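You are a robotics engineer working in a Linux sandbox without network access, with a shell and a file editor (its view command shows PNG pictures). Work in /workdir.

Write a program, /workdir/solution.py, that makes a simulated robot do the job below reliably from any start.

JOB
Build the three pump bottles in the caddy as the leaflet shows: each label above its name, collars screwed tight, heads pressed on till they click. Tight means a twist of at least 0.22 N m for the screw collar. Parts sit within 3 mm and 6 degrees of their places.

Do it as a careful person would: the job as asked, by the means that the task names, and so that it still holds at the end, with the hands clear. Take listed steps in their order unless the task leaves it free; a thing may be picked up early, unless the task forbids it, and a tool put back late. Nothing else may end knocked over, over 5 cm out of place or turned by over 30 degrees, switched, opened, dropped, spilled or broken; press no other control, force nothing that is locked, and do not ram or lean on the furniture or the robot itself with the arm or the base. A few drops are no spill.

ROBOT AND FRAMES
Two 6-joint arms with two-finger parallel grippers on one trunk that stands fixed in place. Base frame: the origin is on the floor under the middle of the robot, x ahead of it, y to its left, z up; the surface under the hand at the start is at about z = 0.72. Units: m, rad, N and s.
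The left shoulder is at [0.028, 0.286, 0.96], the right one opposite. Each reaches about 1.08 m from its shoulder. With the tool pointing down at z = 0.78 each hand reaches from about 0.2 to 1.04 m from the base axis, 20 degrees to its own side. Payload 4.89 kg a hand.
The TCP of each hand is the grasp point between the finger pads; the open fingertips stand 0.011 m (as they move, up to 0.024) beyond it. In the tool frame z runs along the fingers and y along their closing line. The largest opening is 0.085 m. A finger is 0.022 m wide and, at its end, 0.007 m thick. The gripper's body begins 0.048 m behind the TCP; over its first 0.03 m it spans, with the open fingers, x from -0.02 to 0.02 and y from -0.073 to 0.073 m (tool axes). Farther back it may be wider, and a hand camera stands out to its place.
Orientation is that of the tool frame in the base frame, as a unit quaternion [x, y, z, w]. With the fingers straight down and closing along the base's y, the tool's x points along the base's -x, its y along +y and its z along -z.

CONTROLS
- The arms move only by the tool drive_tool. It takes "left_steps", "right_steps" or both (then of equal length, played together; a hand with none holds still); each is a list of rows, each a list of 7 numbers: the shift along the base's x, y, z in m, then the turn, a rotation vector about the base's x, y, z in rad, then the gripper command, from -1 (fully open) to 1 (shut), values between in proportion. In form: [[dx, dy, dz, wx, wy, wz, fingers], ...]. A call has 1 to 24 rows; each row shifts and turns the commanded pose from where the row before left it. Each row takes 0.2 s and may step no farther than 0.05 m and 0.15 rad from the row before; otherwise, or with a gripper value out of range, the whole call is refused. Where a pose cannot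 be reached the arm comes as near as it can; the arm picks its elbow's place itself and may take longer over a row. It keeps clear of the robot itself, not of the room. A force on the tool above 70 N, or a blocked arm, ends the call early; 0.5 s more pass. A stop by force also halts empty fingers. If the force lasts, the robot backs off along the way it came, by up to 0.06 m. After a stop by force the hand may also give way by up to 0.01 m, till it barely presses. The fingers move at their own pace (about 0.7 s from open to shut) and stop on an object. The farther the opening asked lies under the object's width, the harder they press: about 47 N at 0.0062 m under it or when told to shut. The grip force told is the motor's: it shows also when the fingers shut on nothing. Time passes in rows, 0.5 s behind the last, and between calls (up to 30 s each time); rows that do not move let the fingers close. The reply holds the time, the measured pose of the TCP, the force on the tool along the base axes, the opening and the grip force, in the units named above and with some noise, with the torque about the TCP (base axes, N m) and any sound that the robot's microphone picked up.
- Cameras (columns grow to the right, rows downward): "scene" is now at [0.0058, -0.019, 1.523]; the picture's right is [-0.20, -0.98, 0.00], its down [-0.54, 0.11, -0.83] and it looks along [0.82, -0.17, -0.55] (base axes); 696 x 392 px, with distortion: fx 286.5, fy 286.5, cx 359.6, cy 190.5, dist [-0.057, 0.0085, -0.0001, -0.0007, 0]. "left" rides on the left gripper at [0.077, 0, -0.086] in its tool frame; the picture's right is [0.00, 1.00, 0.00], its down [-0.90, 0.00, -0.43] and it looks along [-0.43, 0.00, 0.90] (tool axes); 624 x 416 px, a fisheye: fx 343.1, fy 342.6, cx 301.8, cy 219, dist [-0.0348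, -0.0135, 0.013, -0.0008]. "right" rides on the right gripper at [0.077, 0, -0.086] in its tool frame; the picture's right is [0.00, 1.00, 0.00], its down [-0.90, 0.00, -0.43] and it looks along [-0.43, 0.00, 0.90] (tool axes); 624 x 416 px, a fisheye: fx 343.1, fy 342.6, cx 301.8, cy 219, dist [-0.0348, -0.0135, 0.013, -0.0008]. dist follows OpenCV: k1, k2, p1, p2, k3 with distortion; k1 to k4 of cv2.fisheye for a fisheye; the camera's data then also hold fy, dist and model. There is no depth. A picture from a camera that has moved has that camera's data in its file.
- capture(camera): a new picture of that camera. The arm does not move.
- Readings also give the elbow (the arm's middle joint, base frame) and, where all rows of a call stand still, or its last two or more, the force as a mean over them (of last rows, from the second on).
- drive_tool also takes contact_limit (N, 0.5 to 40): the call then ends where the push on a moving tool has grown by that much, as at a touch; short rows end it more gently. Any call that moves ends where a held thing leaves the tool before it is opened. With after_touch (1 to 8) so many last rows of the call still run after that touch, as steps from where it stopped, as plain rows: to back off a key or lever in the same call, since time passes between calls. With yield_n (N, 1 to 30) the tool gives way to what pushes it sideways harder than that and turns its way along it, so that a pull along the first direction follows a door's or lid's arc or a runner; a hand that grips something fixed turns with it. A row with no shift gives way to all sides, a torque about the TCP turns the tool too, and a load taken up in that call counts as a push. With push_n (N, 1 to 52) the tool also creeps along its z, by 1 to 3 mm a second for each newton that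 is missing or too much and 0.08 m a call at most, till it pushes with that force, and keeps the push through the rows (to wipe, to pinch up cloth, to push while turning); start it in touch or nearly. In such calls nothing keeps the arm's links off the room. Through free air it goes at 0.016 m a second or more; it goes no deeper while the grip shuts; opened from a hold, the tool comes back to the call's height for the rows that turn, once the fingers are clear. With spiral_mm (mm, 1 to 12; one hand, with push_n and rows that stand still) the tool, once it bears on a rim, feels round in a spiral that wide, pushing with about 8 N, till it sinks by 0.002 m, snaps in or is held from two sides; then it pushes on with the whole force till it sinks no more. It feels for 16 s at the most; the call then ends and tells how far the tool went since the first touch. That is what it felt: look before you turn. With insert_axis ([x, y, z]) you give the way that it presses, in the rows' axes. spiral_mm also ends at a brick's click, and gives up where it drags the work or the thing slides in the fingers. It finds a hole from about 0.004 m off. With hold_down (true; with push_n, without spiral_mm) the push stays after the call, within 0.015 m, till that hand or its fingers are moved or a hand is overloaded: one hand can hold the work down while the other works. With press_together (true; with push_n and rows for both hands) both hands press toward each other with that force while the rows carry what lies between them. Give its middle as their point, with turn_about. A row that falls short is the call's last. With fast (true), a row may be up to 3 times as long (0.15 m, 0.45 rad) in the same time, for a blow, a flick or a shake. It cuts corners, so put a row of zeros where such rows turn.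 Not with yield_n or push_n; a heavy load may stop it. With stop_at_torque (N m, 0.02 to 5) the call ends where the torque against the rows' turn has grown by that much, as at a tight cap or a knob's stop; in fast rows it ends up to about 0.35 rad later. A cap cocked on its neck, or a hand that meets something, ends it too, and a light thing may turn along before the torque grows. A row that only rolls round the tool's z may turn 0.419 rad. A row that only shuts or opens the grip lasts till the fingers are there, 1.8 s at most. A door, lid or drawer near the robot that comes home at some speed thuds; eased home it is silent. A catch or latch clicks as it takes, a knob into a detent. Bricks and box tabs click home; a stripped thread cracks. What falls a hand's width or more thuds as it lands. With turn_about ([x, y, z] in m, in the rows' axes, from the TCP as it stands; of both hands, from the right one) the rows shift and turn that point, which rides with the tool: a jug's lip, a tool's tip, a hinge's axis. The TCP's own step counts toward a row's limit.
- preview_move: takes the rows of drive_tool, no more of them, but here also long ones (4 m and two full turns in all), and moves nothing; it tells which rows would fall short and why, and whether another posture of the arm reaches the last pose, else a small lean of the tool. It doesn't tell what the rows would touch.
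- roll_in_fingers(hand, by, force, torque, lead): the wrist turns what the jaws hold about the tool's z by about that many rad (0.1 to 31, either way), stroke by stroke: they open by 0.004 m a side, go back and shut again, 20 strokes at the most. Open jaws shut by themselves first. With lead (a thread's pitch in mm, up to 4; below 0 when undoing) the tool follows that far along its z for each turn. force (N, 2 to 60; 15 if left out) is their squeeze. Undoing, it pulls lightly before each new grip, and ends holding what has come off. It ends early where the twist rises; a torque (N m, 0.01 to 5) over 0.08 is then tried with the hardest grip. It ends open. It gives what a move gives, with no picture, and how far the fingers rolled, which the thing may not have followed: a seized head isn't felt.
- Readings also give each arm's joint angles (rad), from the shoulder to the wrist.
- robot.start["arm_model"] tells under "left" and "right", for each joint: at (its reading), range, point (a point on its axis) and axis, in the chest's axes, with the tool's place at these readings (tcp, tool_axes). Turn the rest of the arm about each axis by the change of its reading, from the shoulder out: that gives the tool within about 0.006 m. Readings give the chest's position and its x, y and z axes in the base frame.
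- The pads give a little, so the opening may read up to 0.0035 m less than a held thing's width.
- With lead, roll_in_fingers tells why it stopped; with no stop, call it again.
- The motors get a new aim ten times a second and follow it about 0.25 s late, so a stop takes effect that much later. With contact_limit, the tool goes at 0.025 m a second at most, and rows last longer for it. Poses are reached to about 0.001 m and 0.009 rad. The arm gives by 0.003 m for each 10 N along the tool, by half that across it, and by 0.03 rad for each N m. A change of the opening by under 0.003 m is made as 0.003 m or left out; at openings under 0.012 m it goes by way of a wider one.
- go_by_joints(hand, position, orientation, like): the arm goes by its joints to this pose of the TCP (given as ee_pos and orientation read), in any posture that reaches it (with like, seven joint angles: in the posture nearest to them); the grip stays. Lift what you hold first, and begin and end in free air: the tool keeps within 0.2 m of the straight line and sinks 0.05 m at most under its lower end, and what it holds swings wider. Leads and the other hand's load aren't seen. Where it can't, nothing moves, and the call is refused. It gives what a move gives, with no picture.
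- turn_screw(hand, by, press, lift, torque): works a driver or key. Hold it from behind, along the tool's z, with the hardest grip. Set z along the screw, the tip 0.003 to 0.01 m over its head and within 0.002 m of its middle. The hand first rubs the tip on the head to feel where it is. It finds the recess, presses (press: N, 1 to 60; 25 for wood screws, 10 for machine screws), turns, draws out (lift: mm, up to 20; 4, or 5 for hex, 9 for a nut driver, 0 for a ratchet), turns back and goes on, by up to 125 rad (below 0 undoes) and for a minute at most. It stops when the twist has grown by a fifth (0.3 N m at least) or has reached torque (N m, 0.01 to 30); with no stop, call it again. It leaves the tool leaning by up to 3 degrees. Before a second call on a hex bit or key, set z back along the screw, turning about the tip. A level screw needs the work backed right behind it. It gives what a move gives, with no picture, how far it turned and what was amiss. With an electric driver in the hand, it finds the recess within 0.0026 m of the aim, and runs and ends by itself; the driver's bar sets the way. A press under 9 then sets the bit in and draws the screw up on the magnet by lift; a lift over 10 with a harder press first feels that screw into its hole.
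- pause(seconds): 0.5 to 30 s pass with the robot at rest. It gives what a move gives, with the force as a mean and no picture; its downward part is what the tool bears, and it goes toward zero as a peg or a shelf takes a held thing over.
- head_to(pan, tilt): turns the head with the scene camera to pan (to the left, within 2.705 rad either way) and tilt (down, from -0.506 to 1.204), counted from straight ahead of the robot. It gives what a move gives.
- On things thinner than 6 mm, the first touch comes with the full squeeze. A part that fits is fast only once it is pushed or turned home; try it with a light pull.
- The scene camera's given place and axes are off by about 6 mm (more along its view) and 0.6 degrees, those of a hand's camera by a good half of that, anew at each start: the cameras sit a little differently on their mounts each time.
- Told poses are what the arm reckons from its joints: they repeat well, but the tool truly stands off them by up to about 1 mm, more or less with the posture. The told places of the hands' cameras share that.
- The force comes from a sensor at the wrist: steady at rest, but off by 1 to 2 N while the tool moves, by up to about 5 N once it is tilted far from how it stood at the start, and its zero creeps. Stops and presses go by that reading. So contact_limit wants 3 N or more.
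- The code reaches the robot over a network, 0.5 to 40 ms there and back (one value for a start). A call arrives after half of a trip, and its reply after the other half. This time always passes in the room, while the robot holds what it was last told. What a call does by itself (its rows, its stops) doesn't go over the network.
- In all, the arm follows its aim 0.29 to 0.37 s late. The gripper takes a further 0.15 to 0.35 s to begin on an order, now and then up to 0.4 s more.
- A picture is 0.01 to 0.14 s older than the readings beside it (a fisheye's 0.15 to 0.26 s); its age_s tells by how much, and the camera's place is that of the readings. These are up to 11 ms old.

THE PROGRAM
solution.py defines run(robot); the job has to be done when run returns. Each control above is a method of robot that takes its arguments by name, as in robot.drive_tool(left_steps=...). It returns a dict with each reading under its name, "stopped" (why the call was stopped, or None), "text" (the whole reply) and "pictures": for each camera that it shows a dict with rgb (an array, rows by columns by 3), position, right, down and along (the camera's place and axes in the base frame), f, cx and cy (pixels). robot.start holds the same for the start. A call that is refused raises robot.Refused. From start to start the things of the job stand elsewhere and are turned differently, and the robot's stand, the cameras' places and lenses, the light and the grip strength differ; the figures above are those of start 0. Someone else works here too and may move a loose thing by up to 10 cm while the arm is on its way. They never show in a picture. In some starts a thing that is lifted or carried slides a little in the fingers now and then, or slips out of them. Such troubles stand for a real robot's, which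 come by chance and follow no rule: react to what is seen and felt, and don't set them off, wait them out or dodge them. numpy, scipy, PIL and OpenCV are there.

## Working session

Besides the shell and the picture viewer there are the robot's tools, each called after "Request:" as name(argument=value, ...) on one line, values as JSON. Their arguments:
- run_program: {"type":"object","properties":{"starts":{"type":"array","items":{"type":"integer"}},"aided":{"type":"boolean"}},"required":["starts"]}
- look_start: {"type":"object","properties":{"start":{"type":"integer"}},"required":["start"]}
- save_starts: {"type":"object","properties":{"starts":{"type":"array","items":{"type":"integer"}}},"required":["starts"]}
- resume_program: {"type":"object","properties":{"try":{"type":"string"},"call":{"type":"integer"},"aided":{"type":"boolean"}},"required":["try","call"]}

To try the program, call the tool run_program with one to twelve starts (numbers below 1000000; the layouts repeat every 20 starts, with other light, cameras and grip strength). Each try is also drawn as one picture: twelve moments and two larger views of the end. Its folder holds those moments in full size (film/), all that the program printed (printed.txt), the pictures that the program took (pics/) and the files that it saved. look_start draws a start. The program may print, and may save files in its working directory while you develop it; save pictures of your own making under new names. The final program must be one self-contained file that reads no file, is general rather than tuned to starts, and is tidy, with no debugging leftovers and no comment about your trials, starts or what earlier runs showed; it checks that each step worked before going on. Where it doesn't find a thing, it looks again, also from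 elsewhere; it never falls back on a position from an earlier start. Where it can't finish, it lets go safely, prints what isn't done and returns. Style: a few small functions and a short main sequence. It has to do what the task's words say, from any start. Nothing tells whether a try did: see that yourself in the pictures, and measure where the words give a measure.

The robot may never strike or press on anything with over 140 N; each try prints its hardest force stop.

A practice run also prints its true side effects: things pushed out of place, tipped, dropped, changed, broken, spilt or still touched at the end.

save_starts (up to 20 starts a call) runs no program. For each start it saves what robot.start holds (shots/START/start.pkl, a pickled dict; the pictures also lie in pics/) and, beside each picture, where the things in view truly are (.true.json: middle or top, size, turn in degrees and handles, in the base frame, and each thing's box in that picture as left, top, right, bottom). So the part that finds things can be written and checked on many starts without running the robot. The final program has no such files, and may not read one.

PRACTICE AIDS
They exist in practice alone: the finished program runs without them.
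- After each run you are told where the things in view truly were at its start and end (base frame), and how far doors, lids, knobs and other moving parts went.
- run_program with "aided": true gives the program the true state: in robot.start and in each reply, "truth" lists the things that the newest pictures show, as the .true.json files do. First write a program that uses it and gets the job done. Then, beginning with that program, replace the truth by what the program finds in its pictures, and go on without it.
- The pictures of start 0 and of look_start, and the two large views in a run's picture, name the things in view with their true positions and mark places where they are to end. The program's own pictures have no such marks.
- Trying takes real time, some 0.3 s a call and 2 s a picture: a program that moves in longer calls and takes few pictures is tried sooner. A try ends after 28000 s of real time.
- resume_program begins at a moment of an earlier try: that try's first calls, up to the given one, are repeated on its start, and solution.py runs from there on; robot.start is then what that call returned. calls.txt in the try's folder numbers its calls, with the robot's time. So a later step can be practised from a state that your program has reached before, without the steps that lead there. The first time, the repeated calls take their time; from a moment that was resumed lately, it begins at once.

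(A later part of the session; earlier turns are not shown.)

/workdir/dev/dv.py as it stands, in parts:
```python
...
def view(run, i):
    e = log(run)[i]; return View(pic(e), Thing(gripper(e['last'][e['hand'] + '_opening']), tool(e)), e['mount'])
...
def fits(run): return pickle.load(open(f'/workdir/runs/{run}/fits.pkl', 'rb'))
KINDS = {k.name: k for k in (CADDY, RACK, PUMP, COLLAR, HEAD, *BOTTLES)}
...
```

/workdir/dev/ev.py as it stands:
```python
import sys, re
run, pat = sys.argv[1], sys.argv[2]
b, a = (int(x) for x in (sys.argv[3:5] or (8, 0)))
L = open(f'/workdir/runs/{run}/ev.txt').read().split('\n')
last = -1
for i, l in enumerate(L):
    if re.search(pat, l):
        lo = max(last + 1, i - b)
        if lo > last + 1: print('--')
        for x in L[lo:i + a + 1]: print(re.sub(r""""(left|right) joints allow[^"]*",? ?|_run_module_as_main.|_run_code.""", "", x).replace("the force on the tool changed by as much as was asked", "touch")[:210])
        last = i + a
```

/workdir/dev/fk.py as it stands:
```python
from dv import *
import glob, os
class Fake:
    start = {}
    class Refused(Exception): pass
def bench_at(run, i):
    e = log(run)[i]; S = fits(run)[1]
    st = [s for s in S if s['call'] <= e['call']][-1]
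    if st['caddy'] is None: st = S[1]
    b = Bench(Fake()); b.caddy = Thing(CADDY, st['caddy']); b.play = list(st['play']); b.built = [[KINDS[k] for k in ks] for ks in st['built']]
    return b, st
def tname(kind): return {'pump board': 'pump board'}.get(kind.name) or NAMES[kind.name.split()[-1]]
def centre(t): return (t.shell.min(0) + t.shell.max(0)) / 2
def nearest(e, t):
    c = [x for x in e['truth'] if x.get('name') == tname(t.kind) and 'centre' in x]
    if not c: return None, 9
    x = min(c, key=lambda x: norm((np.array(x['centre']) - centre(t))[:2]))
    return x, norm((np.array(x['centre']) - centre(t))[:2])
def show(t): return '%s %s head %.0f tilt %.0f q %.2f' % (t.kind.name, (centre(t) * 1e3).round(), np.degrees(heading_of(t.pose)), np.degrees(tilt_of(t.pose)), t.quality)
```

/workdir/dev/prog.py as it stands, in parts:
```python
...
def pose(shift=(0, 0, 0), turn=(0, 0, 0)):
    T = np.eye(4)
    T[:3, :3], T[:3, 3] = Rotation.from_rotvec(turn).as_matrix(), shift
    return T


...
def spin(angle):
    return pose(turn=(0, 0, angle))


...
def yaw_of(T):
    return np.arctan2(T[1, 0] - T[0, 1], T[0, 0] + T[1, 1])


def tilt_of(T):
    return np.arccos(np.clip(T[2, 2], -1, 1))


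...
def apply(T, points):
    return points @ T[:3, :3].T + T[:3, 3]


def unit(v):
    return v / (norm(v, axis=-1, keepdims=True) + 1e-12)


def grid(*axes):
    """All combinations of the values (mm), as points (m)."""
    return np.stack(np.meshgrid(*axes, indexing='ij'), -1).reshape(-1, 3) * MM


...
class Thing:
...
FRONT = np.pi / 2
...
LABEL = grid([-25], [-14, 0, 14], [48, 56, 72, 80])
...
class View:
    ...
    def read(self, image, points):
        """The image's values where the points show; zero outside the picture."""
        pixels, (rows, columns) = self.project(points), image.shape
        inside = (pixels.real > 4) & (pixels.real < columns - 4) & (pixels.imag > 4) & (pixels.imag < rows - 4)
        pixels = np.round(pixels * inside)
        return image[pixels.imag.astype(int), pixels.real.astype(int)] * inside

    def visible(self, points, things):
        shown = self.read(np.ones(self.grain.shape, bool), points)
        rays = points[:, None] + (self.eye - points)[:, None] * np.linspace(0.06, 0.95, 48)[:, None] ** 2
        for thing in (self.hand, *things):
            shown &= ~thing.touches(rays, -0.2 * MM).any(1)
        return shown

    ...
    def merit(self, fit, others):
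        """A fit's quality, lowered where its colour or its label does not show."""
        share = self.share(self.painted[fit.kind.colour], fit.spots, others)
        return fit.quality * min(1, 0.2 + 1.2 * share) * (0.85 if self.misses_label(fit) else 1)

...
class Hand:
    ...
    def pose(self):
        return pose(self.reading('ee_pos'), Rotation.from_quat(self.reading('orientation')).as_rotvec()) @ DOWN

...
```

View /workdir/pics/m.png

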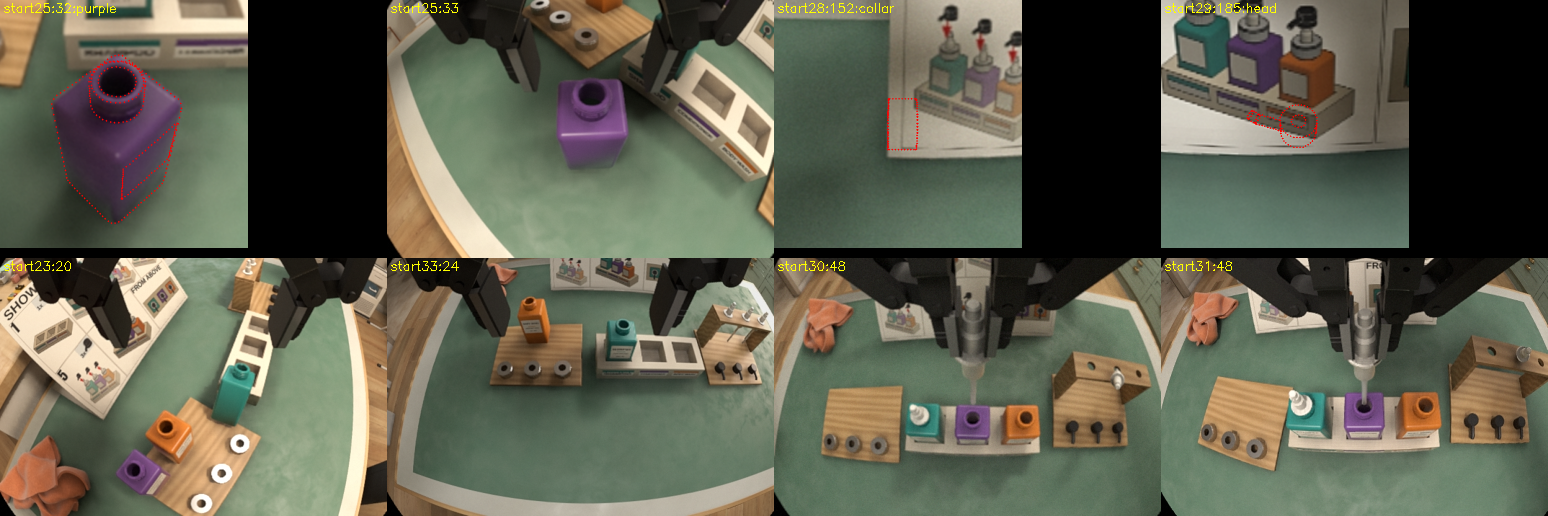

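```bash
cd /workdir; export OMP_NUM_THREADS=1 OPENBLAS_NUM_THREADS=1; grep -E "^PLAN|TROUBLE" runs/024_start32/ev.txt | grep -v "cost 0.[0-9] " | uniq | cut -c1-175 | sed 's/bring\/[a-z_\/]*$//' | awk '!/None/ || !s[$4 $5]++' | head -24; python - <<'E'
import sys; sys.path.insert(0,'/workdir/dev')
from fk import *
last=None
for i,e in enumerate(log('024_start32')):
    c=[(t['centre'],t['yaw']) for t in e['truth'] if t['name']=='shower caddy']
    if c and (last is None or norm(np.array(c[0][0])-last)>.002): print(i,e['call'],e['tag'],c); last=np.array(c[0][0])
R=[]
for d in sorted(glob.glob('/workdir/runs/02[034]_*')):
    T=[t for e in log(os.path.basename(d))[:12] for t in e['truth']]
    c=[t for t in T if t['name']=='shower caddy'][0]; l=[t for t in T if 'leaflet' in t['name']]
    if l: R.append([*((np.array(l[0]['centre'])-c['centre'])[:2]*1e3), l[0]['yaw']+90, c['yaw']+90, *np.array(l[0]['size'])*1e3])
print(np.min(R,0),np.max(R,0))
print([(t['centre'],t['yaw'],t.get('tilt')) for r,n in (('024_start31','pump'),('024_start23','bottle'),('024_start33','bottle')) for e in log(r)[-9:] for t in e['truth'] if t['name'].endswith(n) and (t.get('tilt') or 0)>5][::4])
E
```

```text
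TROUBLE ('INJECTED DROP of pump at [ 0.802 -0.238  0.962]',) 
TROUBLE ('INJECTED DROP of pump at [ 0.791 -0.09   1.042]',) 
PLAN 330 pump [806.  88. 737.] tilt 85 None 1s [([0.803, 0.055, 0.73], -169.0, 84)]
TROUBLE ('no such part is seen that a hand could take',) 
PLAN 437 pump [806.  87. 738.] tilt 85 None 1s [([0.803, 0.055, 0.73], -169.0, 84)]
TROUBLE ('no such part is seen that a hand could take',) 
PLAN 513 pump [807.  88. 735.] tilt 84 left yaw 38 lean -0.25 w 39.2 z 751.1 cost 30.8 ASIDE lean -0.25 yaw 45 -> tilt 84 1s [([0.803, 0.055, 0.73], -169.0, 84)]
TROUBLE ('the caddy is not where it was',) 
TROUBLE ('INJECTED DROP of collar at [0.718 0.227 0.935]',) 
PLAN 838 collar [ 534. -198.  741.] tilt 88 right yaw -9 lean -0.65 w 33.9 z 755.2 cost 12.5 ASIDE lean 0.89 yaw 117 -> tilt 0 0s [([0.534, -0.198, 0.738], -99.0, 90)]
TROUBLE ('INJECTED DROP of collar at [0.549 0.046 0.935]',) 
PLAN 893 collar [618.  68. 731.] tilt 180 left yaw 105 lean -0.65 w 33.9 z 749.9 cost 30.2 ASIDE lean 0.92 yaw 73 -> tilt 90 0s [([0.62, 0.069, 0.729], 92.0, 180)]
TROUBLE ('the collar does not go into its place',) 
PLAN 980 collar [618.  67. 732.] tilt 180 left yaw 105 lean -0.65 w 33.9 z 750.4 cost 30.2 ASIDE lean 0.92 yaw 73 -> tilt 90 0s [([0.62, 0.067, 0.729], 93.0, 180)]
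PLAN 996 collar [619.  67. 731.] tilt 179 left yaw 105 lean -0.65 w 34.2 z 748.8 cost 30.2 ASIDE lean 0.92 yaw 74 -> tilt 90 0s [([0.62, 0.067, 0.729], 93.0, 180)]
PLAN 1023 collar [596. 198. 741.] tilt 87 left yaw 80 lean -0.65 w 33.9 z 754.8 cost 12.8 ASIDE lean 0.87 yaw -152 -> tilt 0 0s [([0.599, 0.198, 0.737], -16.0, 90)]
TROUBLE ('the collar is still loose',) tighten/twist
TROUBLE ('INJECTED DROP of head at [ 0.665 -0.121  0.937]',) 
TROUBLE ('INJECTED DROP of head at [ 0.655 -0.082  0.937]',) 
PLAN 1401 head [ 645. -110.  734.] tilt 91 right yaw 119 lean -0.65 w 23.9 z 749.1 cost 16.4 ASIDE lean 0.94 yaw 86 -> tilt 0 0s [([0.634, -0.114, 0.729], -152.0, 90)]
TROUBLE ('INJECTED DROP of head at [ 0.713 -0.126  0.923]',) 
PLAN 1519 head [ 671. -202.  732.] tilt 180 right yaw -9 lean 0.25 w 47.3 z 749.6 cost 45.7 ASIDE lean 0.25 yaw -137 -> tilt 180 2s [([0.666, -0.214, 0.729], 156.0, 180)]
TROUBLE ('stopped in row 1 (right hand): the held thing left the tool; the commanded pose is now the measured one',) fetch/set_aside/travel/rise/drive
PLAN 1560 head [ 454. -141.  734.] tilt 90 right yaw -45 lean -0.65 w 23.8 z 747.8 cost 16.0 ASIDE lean 0.92 yaw -78 -> tilt 0 0s [([0.446, -0.151, 0.729], 46.0, 90)]
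0 5 get_ready/find_caddy/look_at [([0.74, 0.07, 0.742], -90.0)]
99 535 fetch/set_aside/examine/look_at/look_at [([0.708, 0.08, 0.742], -107.0)]
[310.  -1.  -2.  -3. 420. 193. 265.] [333.  50.   4.   1. 420. 193. 265.]
[([0.772, -0.348, 0.831], -59.0, 33), ([0.772, -0.348, 0.831], -59.0, 33), ([0.772, -0.348, 0.831], -59.0, 33), ([0.698, 0.007, 0.781], -90.0, 21), ([0.698, 0.007, 0.781], -90.0, 21), ([0.914, 0.33, 0.759], -159.0, 73), ([0.914, 0.33, 0.759], -159.0, 73)]
```

```bash
cd /workdir; export OMP_NUM_THREADS=1 OPENBLAS_NUM_THREADS=1; python dev/ev.py 024_start32 "^PLAN 513" 0 26 | cut -c1-160 | grep -v PIC; python dev/ev.py 024_start32 "^PLAN 893" 0 14 | cut -c1-140 | grep -E "fit|PLAN"; python dev/ev.py 024_start29 "^PLAN 812" 0 32 | cut -c1-140 | grep -E "fit|PLAN|feel"; python dev/ev.py 024_start32 "TROUBLE.*still loose" 100 0 | grep -v "twist/drive" | tail -7 | cut -c1-330;  python dev/ev.py 024_start32 "TROUBLE.*still loose" 100 0 | grep "twist/drive" | awk '{print $NF}' | tr '\n' ' ' | cut -c1-300
```

```text
--
PLAN 513 pump [807.  88. 735.] tilt 84 left yaw 38 lean -0.25 w 39.2 z 751.1 cost 30.8 ASIDE lean -0.25 yaw 45 -> tilt 84 1s [([0.803, 0.055, 0.73], -169.0, 84)
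514 1377.4 travel/move/drive l 12 [0.8473, 0.131, 0.9361] 0.0504 [0.4, 1.1, 0.2] 0.01 
515 1379.1 approach/feel/drive l 5 [0.8482, 0.131, 0.9152] 0.0504 [0.3, 1.1, 0.7] 0.04 
516 1384.2 approach/feel/drive l 22 [0.8262, 0.1137, 0.8101] 0.0504 [0.6, 1.2, 0.7] 0.02 
      fit 97 relocate hover pump [793.7 -13.9 721.8] yaw 82.8 tilt 83.7 q 0.64  0.5s
      fit 97 relocate hover pump [821.5 189.2 746.7] yaw -97.0 tilt 96.8 q 0.37  0.5s
519 1387.2 pick/move/drive l 1 [0.8259, 0.1138, 0.8067] 0.0504 [0.9, 0.6, 0.4] 0.01 
520 1390.2 pick/feel/drive l 12 [0.8138, 0.1056, 0.7488] 0.0504 [0.4, 0.9, 0.7] 0.03 
      fit 98 relocate pick pump [793.9 -13.8 722.3] yaw 82.8 tilt 84.0 q 0.66  0.5s
523 1392.7 pick/move/drive l 1 [0.8147, 0.1048, 0.7489] 0.0504 [0.4, 1.2, 0.5] 0.02 
524 1394.2 clasp/set_fingers/drive l 1 [0.8164, 0.1047, 0.7496] 0.0316 [4.3, 0.7, 0.2] 0.45 
525 1396.3 travel/rise/drive l 7 [0.8458, 0.1316, 0.9133] 0.0249 [0.4, 0.7, -0.4] -0.02 
526 1397.4 travel/rise/drive l 2 [0.8458, 0.1315, 0.9401] 0.0249 [0.3, 0.8, 0.0] 0.01 
527 1399.6 travel/move/drive l 7 [0.6045, 0.1677, 0.9392] 0.0249 [0.7, 0.8, 0.3] -0.01 
528 1405.1 set_aside/feel/drive l 24 [0.605, 0.1669, 0.8434] 0.0249 [0.5, 1.2, 0.5] 0.03 
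529 1410.8 set_aside/feel/drive l 24 [0.6047, 0.1674, 0.75] 0.0249 [0.9, 0.7, 0.9] 0.01 ['stopped in row 24 (left hand): touch; the commanded pose now l']
530 1412.3 release/set_fingers/drive l 1 [0.6046, 0.1674, 0.75] 0.0361 [1.1, 0.9, 0.7] 0.0 
532 1414.6 look_at/rise/drive l 8 [0.6042, 0.1673, 0.9361] 0.0361 [0.9, 0.8, -0.2] -0.03 
533 1417.3 travel/move/drive l 10 [0.5694, 0.1497, 0.9372] 0.0851 [0.6, -0.9, 0.8] 0.03 
      fit 99 identify examine pump [549.3  66.9 728.3] yaw 65.7 tilt 86.0 q 0.53  4.3s
PLAN 537 pump [592. 161. 735.] tilt 86 left yaw 66 lean -0.96 w 13.8 z 747.7 cost 0.8 0s [([0.581, 0.131, 0.729], 165.0, 84)]
538 1427.1 travel/move/drive l 18 [0.6397, 0.2684, 0.933] 0.0244 [2.9, 1.9, -0.2] -0.23 
539 1432.6 approach/feel/drive l 24 [0.6401, 0.2679, 0.8154] 0.0244 [3.2, 2.4, 0.6] -0.23 
540 1433.5 approach/feel/drive l 1 [0.6399, 0.2679, 0.8104] 0.0244 [3.5, 1.9, 0.5] -0.27 
PLAN 893 collar [618.  68. 731.] tilt 180 left yaw 105 lean -0.65 w 33.9 z 749.9 cost 30.2 ASIDE lean 0.92 yaw 73 -> tilt 90 0s [([0.62, 0.0
      fit 158 relocate hover collar [618.6  68.6 739.7] yaw -178.8 tilt 173.7 q 0.67  0.1s
      fit 158 relocate hover collar [618.8  68.2 720. ] yaw -179.4 tilt 0.0 q 0.70  0.1s
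PLAN 900 collar [619.  68. 729.] tilt 0 left yaw 1 lean 0.00 w 33.9 z 745.5 cost 0.0 0s [([0.62, 0.069, 0.729], 92.0, 180)]
      fit 159 relocate hover collar [618.1  68.3 721.7] yaw -179.5 tilt 0.0 q 0.57  0.1s
PLAN 812 collar [601. -49. 741.] tilt 90 right yaw -90 lean -0.65 w 33.9 z 755.1 cost 12.8 ASIDE lean 0.93 yaw -90 -> tilt 0 1s [([0.604, -0
814 1348.1 approach/feel/drive r 13 [0.6011, -0.154, 0.8731] 0.0454 [-0.4, 1.5, 0.2] 0.0 
815 1352.4 approach/feel/drive r 18 [0.6007, -0.1001, 0.8033] 0.0454 [-0.8, 0.3, -0.4] -0.03 
      fit 122 relocate hover collar [604.1 -40.9 737.9] yaw -91.3 tilt 90.6 q 0.55  0.3s
      fit 122 relocate hover collar [603.9 -59.  737.8] yaw 89.0 tilt 89.9 q 0.49  0.3s
819 1357.9 pick/feel/drive r 12 [0.6027, -0.0648, 0.7515] 0.0454 [0.1, 0.8, 0.4] 0.05 
      fit 123 relocate pick collar [604.5 -41.3 737. ] yaw -89.7 tilt 88.2 q 0.56  0.2s
827 1373.0 set_aside/feel/drive r 24 [0.5986, -0.1962, 0.8385] 0.0335 [1.4, 0.6, -0.2] -0.2 
828 1378.8 set_aside/feel/drive r 24 [0.5992, -0.1962, 0.7437] 0.0335 [2.3, -0.2, 0.5] -0.27 ['stopped in row 24 (right hand): touch; the co
      fit 124 identify examine collar [ 597.3 -210.5  739.4] yaw -179.9 tilt 179.8 q 0.79  1.2s
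PLAN 836 collar [ 597. -210.  730.] tilt 180 right yaw -30 lean -0.65 w 34.0 z 748.8 cost 29.9 ASIDE lean 0.92 yaw -90 -> tilt 90 0s [([0.6,
838 1395.0 approach/feel/drive r 14 [0.6841, -0.2604, 0.8682] 0.0446 [-0.2, 1.4, 1.1] 0.1 
839 1399.3 approach/feel/drive r 18 [0.6371, -0.2336, 0.796] 0.0446 [-0.6, 1.0, 0.5] 0.06 
      fit 125 relocate hover collar [ 600.1 -210.5  739.9] yaw -177.5 tilt 173.9 q 0.80  0.1s
      fit 125 relocate hover collar [ 600.  -210.4  722.5] yaw 179.0 tilt 0.0 q 0.60  0.1s
843 1404.4 pick/feel/drive r 12 [0.6081, -0.2144, 0.7492] 0.0446 [-0.6, 1.1, -0.4] 0.09 
--
TROUBLE ('the collar is still loose',) tighten/twist
0.01 0.02 0.02 0.02 0.02 0.03 0.03 0.03 0.03 0.02 0.03 0.01 0.02 0.03 0.03 0.02 0.02 0.02 0.02 0.02 0.03 0.02 0.02 0.03 0.02 0.02 0.02 0.02 0.02 0.04 0.03 0.04 0.06 0.07 0.1 0.11 0.1 0.07 0.14 0.16 0.15 0.17 0.1 0.15 0.17 0.18 0.13 0.2 0.14 0.2 0.24 0.17 0.22 0.2 0.3 0.22 0.19 0.32 0.26 0.34 0.24 0.
```

```bash
cd /workdir/dev; export OMP_NUM_THREADS=1 OPENBLAS_NUM_THREADS=1; cat > /tmp/q.py <<'E'
import sys; sys.path.insert(0,'/workdir/dev')
from fk import *
from collections import defaultdict
R=defaultdict(list); WALL=grid([-25],[-14,0,14],[38,90]); F=[]
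for d in sorted(glob.glob('/workdir/runs/02[034]_*'))[int(sys.argv[1])::2]:
    run=os.path.basename(d); done=set()
    for f in fits(run)[0]:
        e=log(run)[f['pic']]
        if 'bottle' in f['kind'] and f['by'] in('inspect','find','examine','hover','survey') and tilt_of(f['pose'])<.1 and f['pic'] not in done:
            done.add(f['pic']); v=view(run,f['pic']); t=Thing(KINDS[f['kind']],f['pose']); x,dd=nearest(e,t)
            if dd>.006: continue
            w=v.rgb.min(2)
            for k in range(4):
                T=t.pose@spin(k*FRONT); true=abs((np.degrees(yaw_of(T))-x['yaw']-90+180)%360-180)<20
                P,W=apply(T,LABEL),apply(T,WALL)
                if v.visible(P,[Thing(t.kind,T)]).mean()>.8:
                    facing=-T[:3,0]@unit(v.eye-P.mean(0))
                    R[f['by'],true].append((np.median(v.read(w,P))/(np.median(v.read(w,W))+1),facing))
        if f['by']=='hover' and f['kind'] in('collar','head'):
            t=Thing(KINDS[f['kind']],f['pose']); x,dd=nearest(e,t)
            if x and dd<.02 and abs((x.get('tilt') or 0)-90)>30:
                v=view(run,f['pic']); F.append((run[4:],f['pic'],f['kind'],x.get('tilt') or 0,abs(np.degrees(tilt_of(t.pose))-(x.get('tilt') or 0))<60,f['q'],v.merit(t,[])))
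for k in sorted(R):
    a=np.array(R[k]); o=np.argsort(a[:,0])[::1 if k[1] else -1][:4]; print(k,len(a),'med %.2f'%np.median(a[:,0]),[tuple(a[i].round(2).tolist()) for i in o])
for a,b in zip(F[::2],F[1::2]):
    if a[1]!=b[1]: continue
    t,f=(a,b) if a[4] else (b,a)
    if t[5]-f[5]<.04 or t[6]-f[6]<.04: print(t[:4],'q %.2f/%.2f merit %.2f/%.2f'%(t[5],f[5],t[6],f[6]))
print(len(F)//2)
E
(python /tmp/q.py 0 > /tmp/a0.txt 2>&1 & python /tmp/q.py 1 > /tmp/a1.txt 2>&1; wait); cat /tmp/a0.txt /tmp/a1.txt | sed 's/np.True_/T/; s/np.False_/F/' | cut -c1-150
```

```text
('examine', F) 9 med 0.96 [(1.01, 0.27), (1.0, 0.2), (1.0, 0.33), (0.98, 0.27)]
('examine', T) 23 med 2.74 [(1.79, 0.21), (2.13, 0.43), (2.24, 0.44), (2.24, 0.46)]
('find', T) 18 med 2.65 [(2.18, 0.46), (2.19, 0.45), (2.21, 0.46), (2.26, 0.44)]
('hover', F) 1 med 0.95 [(0.95, 0.29)]
('hover', T) 23 med 2.27 [(1.87, 0.29), (1.94, 0.29), (2.0, 0.28), (2.04, 0.29)]
('inspect', F) 1 med 1.05 [(1.05, 0.48)]
('inspect', T) 36 med 2.97 [(1.97, 0.5), (2.06, 0.5), (2.15, 0.49), (2.19, 0.49)]
('survey', F) 49 med 0.93 [(1.04, 0.01), (1.03, 0.02), (1.01, 0.01), (1.01, 0.02)]
('survey', T) 65 med 2.15 [(0.99, 0.01), (1.15, 0.04), (1.58, 0.12), (1.6, 0.11)]
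('start16', 56, 'collar', 0) q 0.66/0.51 merit 0.00/0.00
('start16', 65, 'collar', 0) q 0.67/0.50 merit 0.00/0.00
('start16', 75, 'collar', 25) q 0.56/0.40 merit 0.00/0.00
('start16', 87, 'head', 0) q 0.70/0.55 merit 0.00/0.00
('start16', 96, 'head', 0) q 0.72/0.55 merit 0.00/0.00
('start16', 105, 'head', 0) q 0.65/0.51 merit 0.00/0.00
('start22', 54, 'collar', 0) q 0.69/0.52 merit 0.00/0.00
('start22', 63, 'collar', 0) q 0.69/0.51 merit 0.00/0.00
('start22', 72, 'collar', 0) q 0.69/0.50 merit 0.00/0.00
('start22', 81, 'head', 0) q 0.66/0.52 merit 0.00/0.00
('start22', 86, 'head', 0) q 0.68/0.57 merit 0.00/0.00
('start22', 95, 'head', 0) q 0.75/0.55 merit 0.00/0.00
('start22', 100, 'head', 180) q 0.64/0.48 merit 0.00/0.00
('start22', 112, 'head', 0) q 0.62/0.50 merit 0.00/0.00
('start22', 126, 'head', 0) q 0.71/0.57 merit 0.00/0.00
('start25', 68, 'collar', 0) q 0.65/0.47 merit 0.00/0.00
('start25', 73, 'collar', 0) q 0.66/0.48 merit 0.00/0.00
('start25', 82, 'collar', 0) q 0.66/0.44 merit 0.00/0.00
('start25', 87, 'collar', 0) q 0.63/0.46 merit 0.00/0.00
('start25', 99, 'collar', 0) q 0.75/0.51 merit 0.00/0.00
('start25', 108, 'head', 0) q 0.68/0.50 merit 0.00/0.00
('start25', 113, 'head', 0) q 0.78/0.63 merit 0.00/0.00
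('start25', 114, 'head', 0) q 0.67/0.52 merit 0.00/0.00
('start25', 124, 'head', 0) q 0.68/0.54 merit 0.00/0.00
('start25', 130, 'head', 0) q 0.63/0.44 merit 0.00/0.00
('start27', 100, 'collar', 0) q 0.67/0.48 merit 0.00/0.00
('start27', 109, 'collar', 0) q 0.69/0.51 merit 0.00/0.00
('start27', 118, 'collar', 0) q 0.67/0.50 merit 0.00/0.00
('start27', 127, 'head', 0) q 0.67/0.54 merit 0.00/0.00
('start27', 132, 'head', 0) q 0.65/0.50 merit 0.00/0.00
('start27', 141, 'head', 0) q 0.59/0.50 merit 0.00/0.00
('start27', 146, 'head', 180) q 0.62/0.58 merit 0.00/0.00
('start27', 152, 'head', 180) q 0.57/0.53 merit 0.00/0.00
('start27', 158, 'head', 0) q 0.66/0.51 merit 0.00/0.00
('start27', 169, 'head', 0) q 0.64/0.56 merit 0.00/0.00
('start27', 177, 'head', 0) q 0.64/0.52 merit 0.00/0.00
('start29', 68, 'collar', 0) q 0.64/0.47 merit 0.00/0.00
('start29', 77, 'collar', 0) q 0.66/0.48 merit 0.00/0.00
('start29', 82, 'collar', 0) q 0.64/0.46 merit 0.00/0.00
('start29', 95, 'collar', 160) q 0.45/0.47 merit 0.00/0.00
('start29', 112, 'collar', 161) q 0.54/0.49 merit 0.00/0.00
('start29', 113, 'collar', 161) q 0.63/0.59 merit 0.00/0.00
('start29', 125, 'collar', 180) q 0.80/0.60 merit 0.00/0.00
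('start29', 131, 'collar', 0) q 0.74/0.53 merit 0.00/0.00
('start29', 142, 'head', 0) q 0.66/0.49 merit 0.00/0.00
('start29', 147, 'head', 0) q 0.65/0.50 merit 0.00/0.00
('start29', 156, 'head', 0) q 0.68/0.51 merit 0.00/0.00
('start29', 161, 'head', 0) q 0.74/0.57 merit 0.00/0.00
('start29', 170, 'head', 180) q 0.70/0.47 merit 0.00/0.00
('start29', 178, 'head', 0) q 0.67/0.50 merit 0.00/0.00
50
('examine', F) 4 med 1.01 [(1.08, 0.03), (1.04, 0.04), (0.98, 0.0), (0.95, 0.02)]
('examine', T) 24 med 2.95 [(2.34, 0.46), (2.36, 0.45), (2.36, 0.44), (2.36, 0.44)]
('find', F) 2 med 1.01 [(1.19, -0.01), (0.84, 0.31)]
('find', T) 19 med 2.54 [(1.47, 0.2), (2.1, 0.43), (2.29, 0.44), (2.3, 0.45)]
('hover', F) 1 med 0.92 [(0.92, 0.3)]
('hover', T) 23 med 2.30 [(1.98, 0.3), (2.05, 0.3), (2.08, 0.29), (2.12, 0.28)]
('inspect', T) 36 med 3.26 [(2.02, 0.47), (2.09, 0.46), (2.2, 0.49), (2.21, 0.48)]
('survey', F) 48 med 0.89 [(1.03, 0.02), (1.03, 0.05), (1.01, 0.04), (0.99, 0.15)]
('survey', T) 62 med 2.00 [(1.19, 0.05), (1.21, 0.05), (1.27, 0.05), (1.32, 0.05)]
('start2', 56, 'collar', 0) q 0.70/0.50 merit 0.00/0.00
('start2', 65, 'collar', 0) q 0.67/0.50 merit 0.00/0.00
('start2', 74, 'collar', 0) q 0.66/0.49 merit 0.00/0.00
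('start2', 83, 'head', 0) q 0.70/0.56 merit 0.00/0.00
('start2', 92, 'head', 0) q 0.72/0.55 merit 0.00/0.00
('start2', 101, 'head', 0) q 0.63/0.53 merit 0.00/0.00
('start28', 121, 'collar', 0) q 0.69/0.49 merit 0.00/0.00
('start28', 130, 'collar', 0) q 0.66/0.50 merit 0.00/0.00
('start28', 139, 'collar', 0) q 0.71/0.49 merit 0.00/0.00
('start32', 116, 'collar', 0) q 0.72/0.55 merit 0.00/0.00
('start32', 125, 'collar', 0) q 0.69/0.52 merit 0.00/0.00
('start32', 130, 'collar', 0) q 0.66/0.48 merit 0.00/0.00
('start32', 153, 'collar', 0) q 0.74/0.54 merit 0.00/0.00
('start32', 158, 'collar', 180) q 0.67/0.70 merit 0.00/0.00
('start32', 159, 'collar', 180) q 0.60/0.57 merit 0.00/0.00
('start32', 174, 'collar', 180) q 0.68/0.72 merit 0.00/0.00
('start32', 175, 'collar', 180) q 0.63/0.58 merit 0.00/0.00
('start32', 176, 'collar', 180) q 0.71/0.69 merit 0.00/0.00
('start32', 182, 'collar', 0) q 0.73/0.54 merit 0.00/0.00
('start32', 192, 'head', 0) q 0.68/0.50 merit 0.00/0.00
('start32', 197, 'head', 0) q 0.64/0.52 merit 0.00/0.00
('start32', 206, 'head', 0) q 0.59/0.45 merit 0.00/0.00
('start32', 214, 'head', 0) q 0.62/0.49 merit 0.00/0.00
('start32', 224, 'head', 0) q 0.66/0.41 merit 0.00/0.00
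('start32', 229, 'head', 180) q 0.69/0.43 merit 0.00/0.00
('start32', 239, 'head', 0) q 0.67/0.56 merit 0.00/0.00
26
```

```bash
cd /workdir; ls dev; cat dev/build.sh; wc -l dev/see.py dev/act.py
```

```text
act.py
act_020.py
aided.py
aidlib.py
an1.py
an2.py
base.py
build.sh
cal1.py
d1.txt
d2.txt
dv.py
ev.py
exp.sh
fk.py
h0.pkl
h1.pkl
lg.py
meas.py
mont.py
mount6.pkl
mounts.pkl
p0.pkl
p1.pkl
prog.py
prog_020.py
prog_023.py
rec.py
see.py
see_020.py
see_v1.py
t1.py
t10.py
t2.py
t3.py
t4.py
t5.py
t6.py
t7.py
t8.py
t9.py
t_cal.py
t_col.py
t_dim.py
t_hand.py
t_hand_sum.py
t_ov.py
t_pick.py
t_search.py
tl.py
vis.py
x1.py
x2.py
x3.py
x4.py
#!/bin/bash
cd /workdir/dev; cat see.py act.py > prog.py
if [ "$1" = dev ]; then cat prog.py rec.py $2 > ../solution.py; else cp prog.py ../solution.py; fi
python -m py_compile ../solution.py && wc -l ../solution.py
  503 dev/see.py
  620 dev/act.py
 1123 total
```

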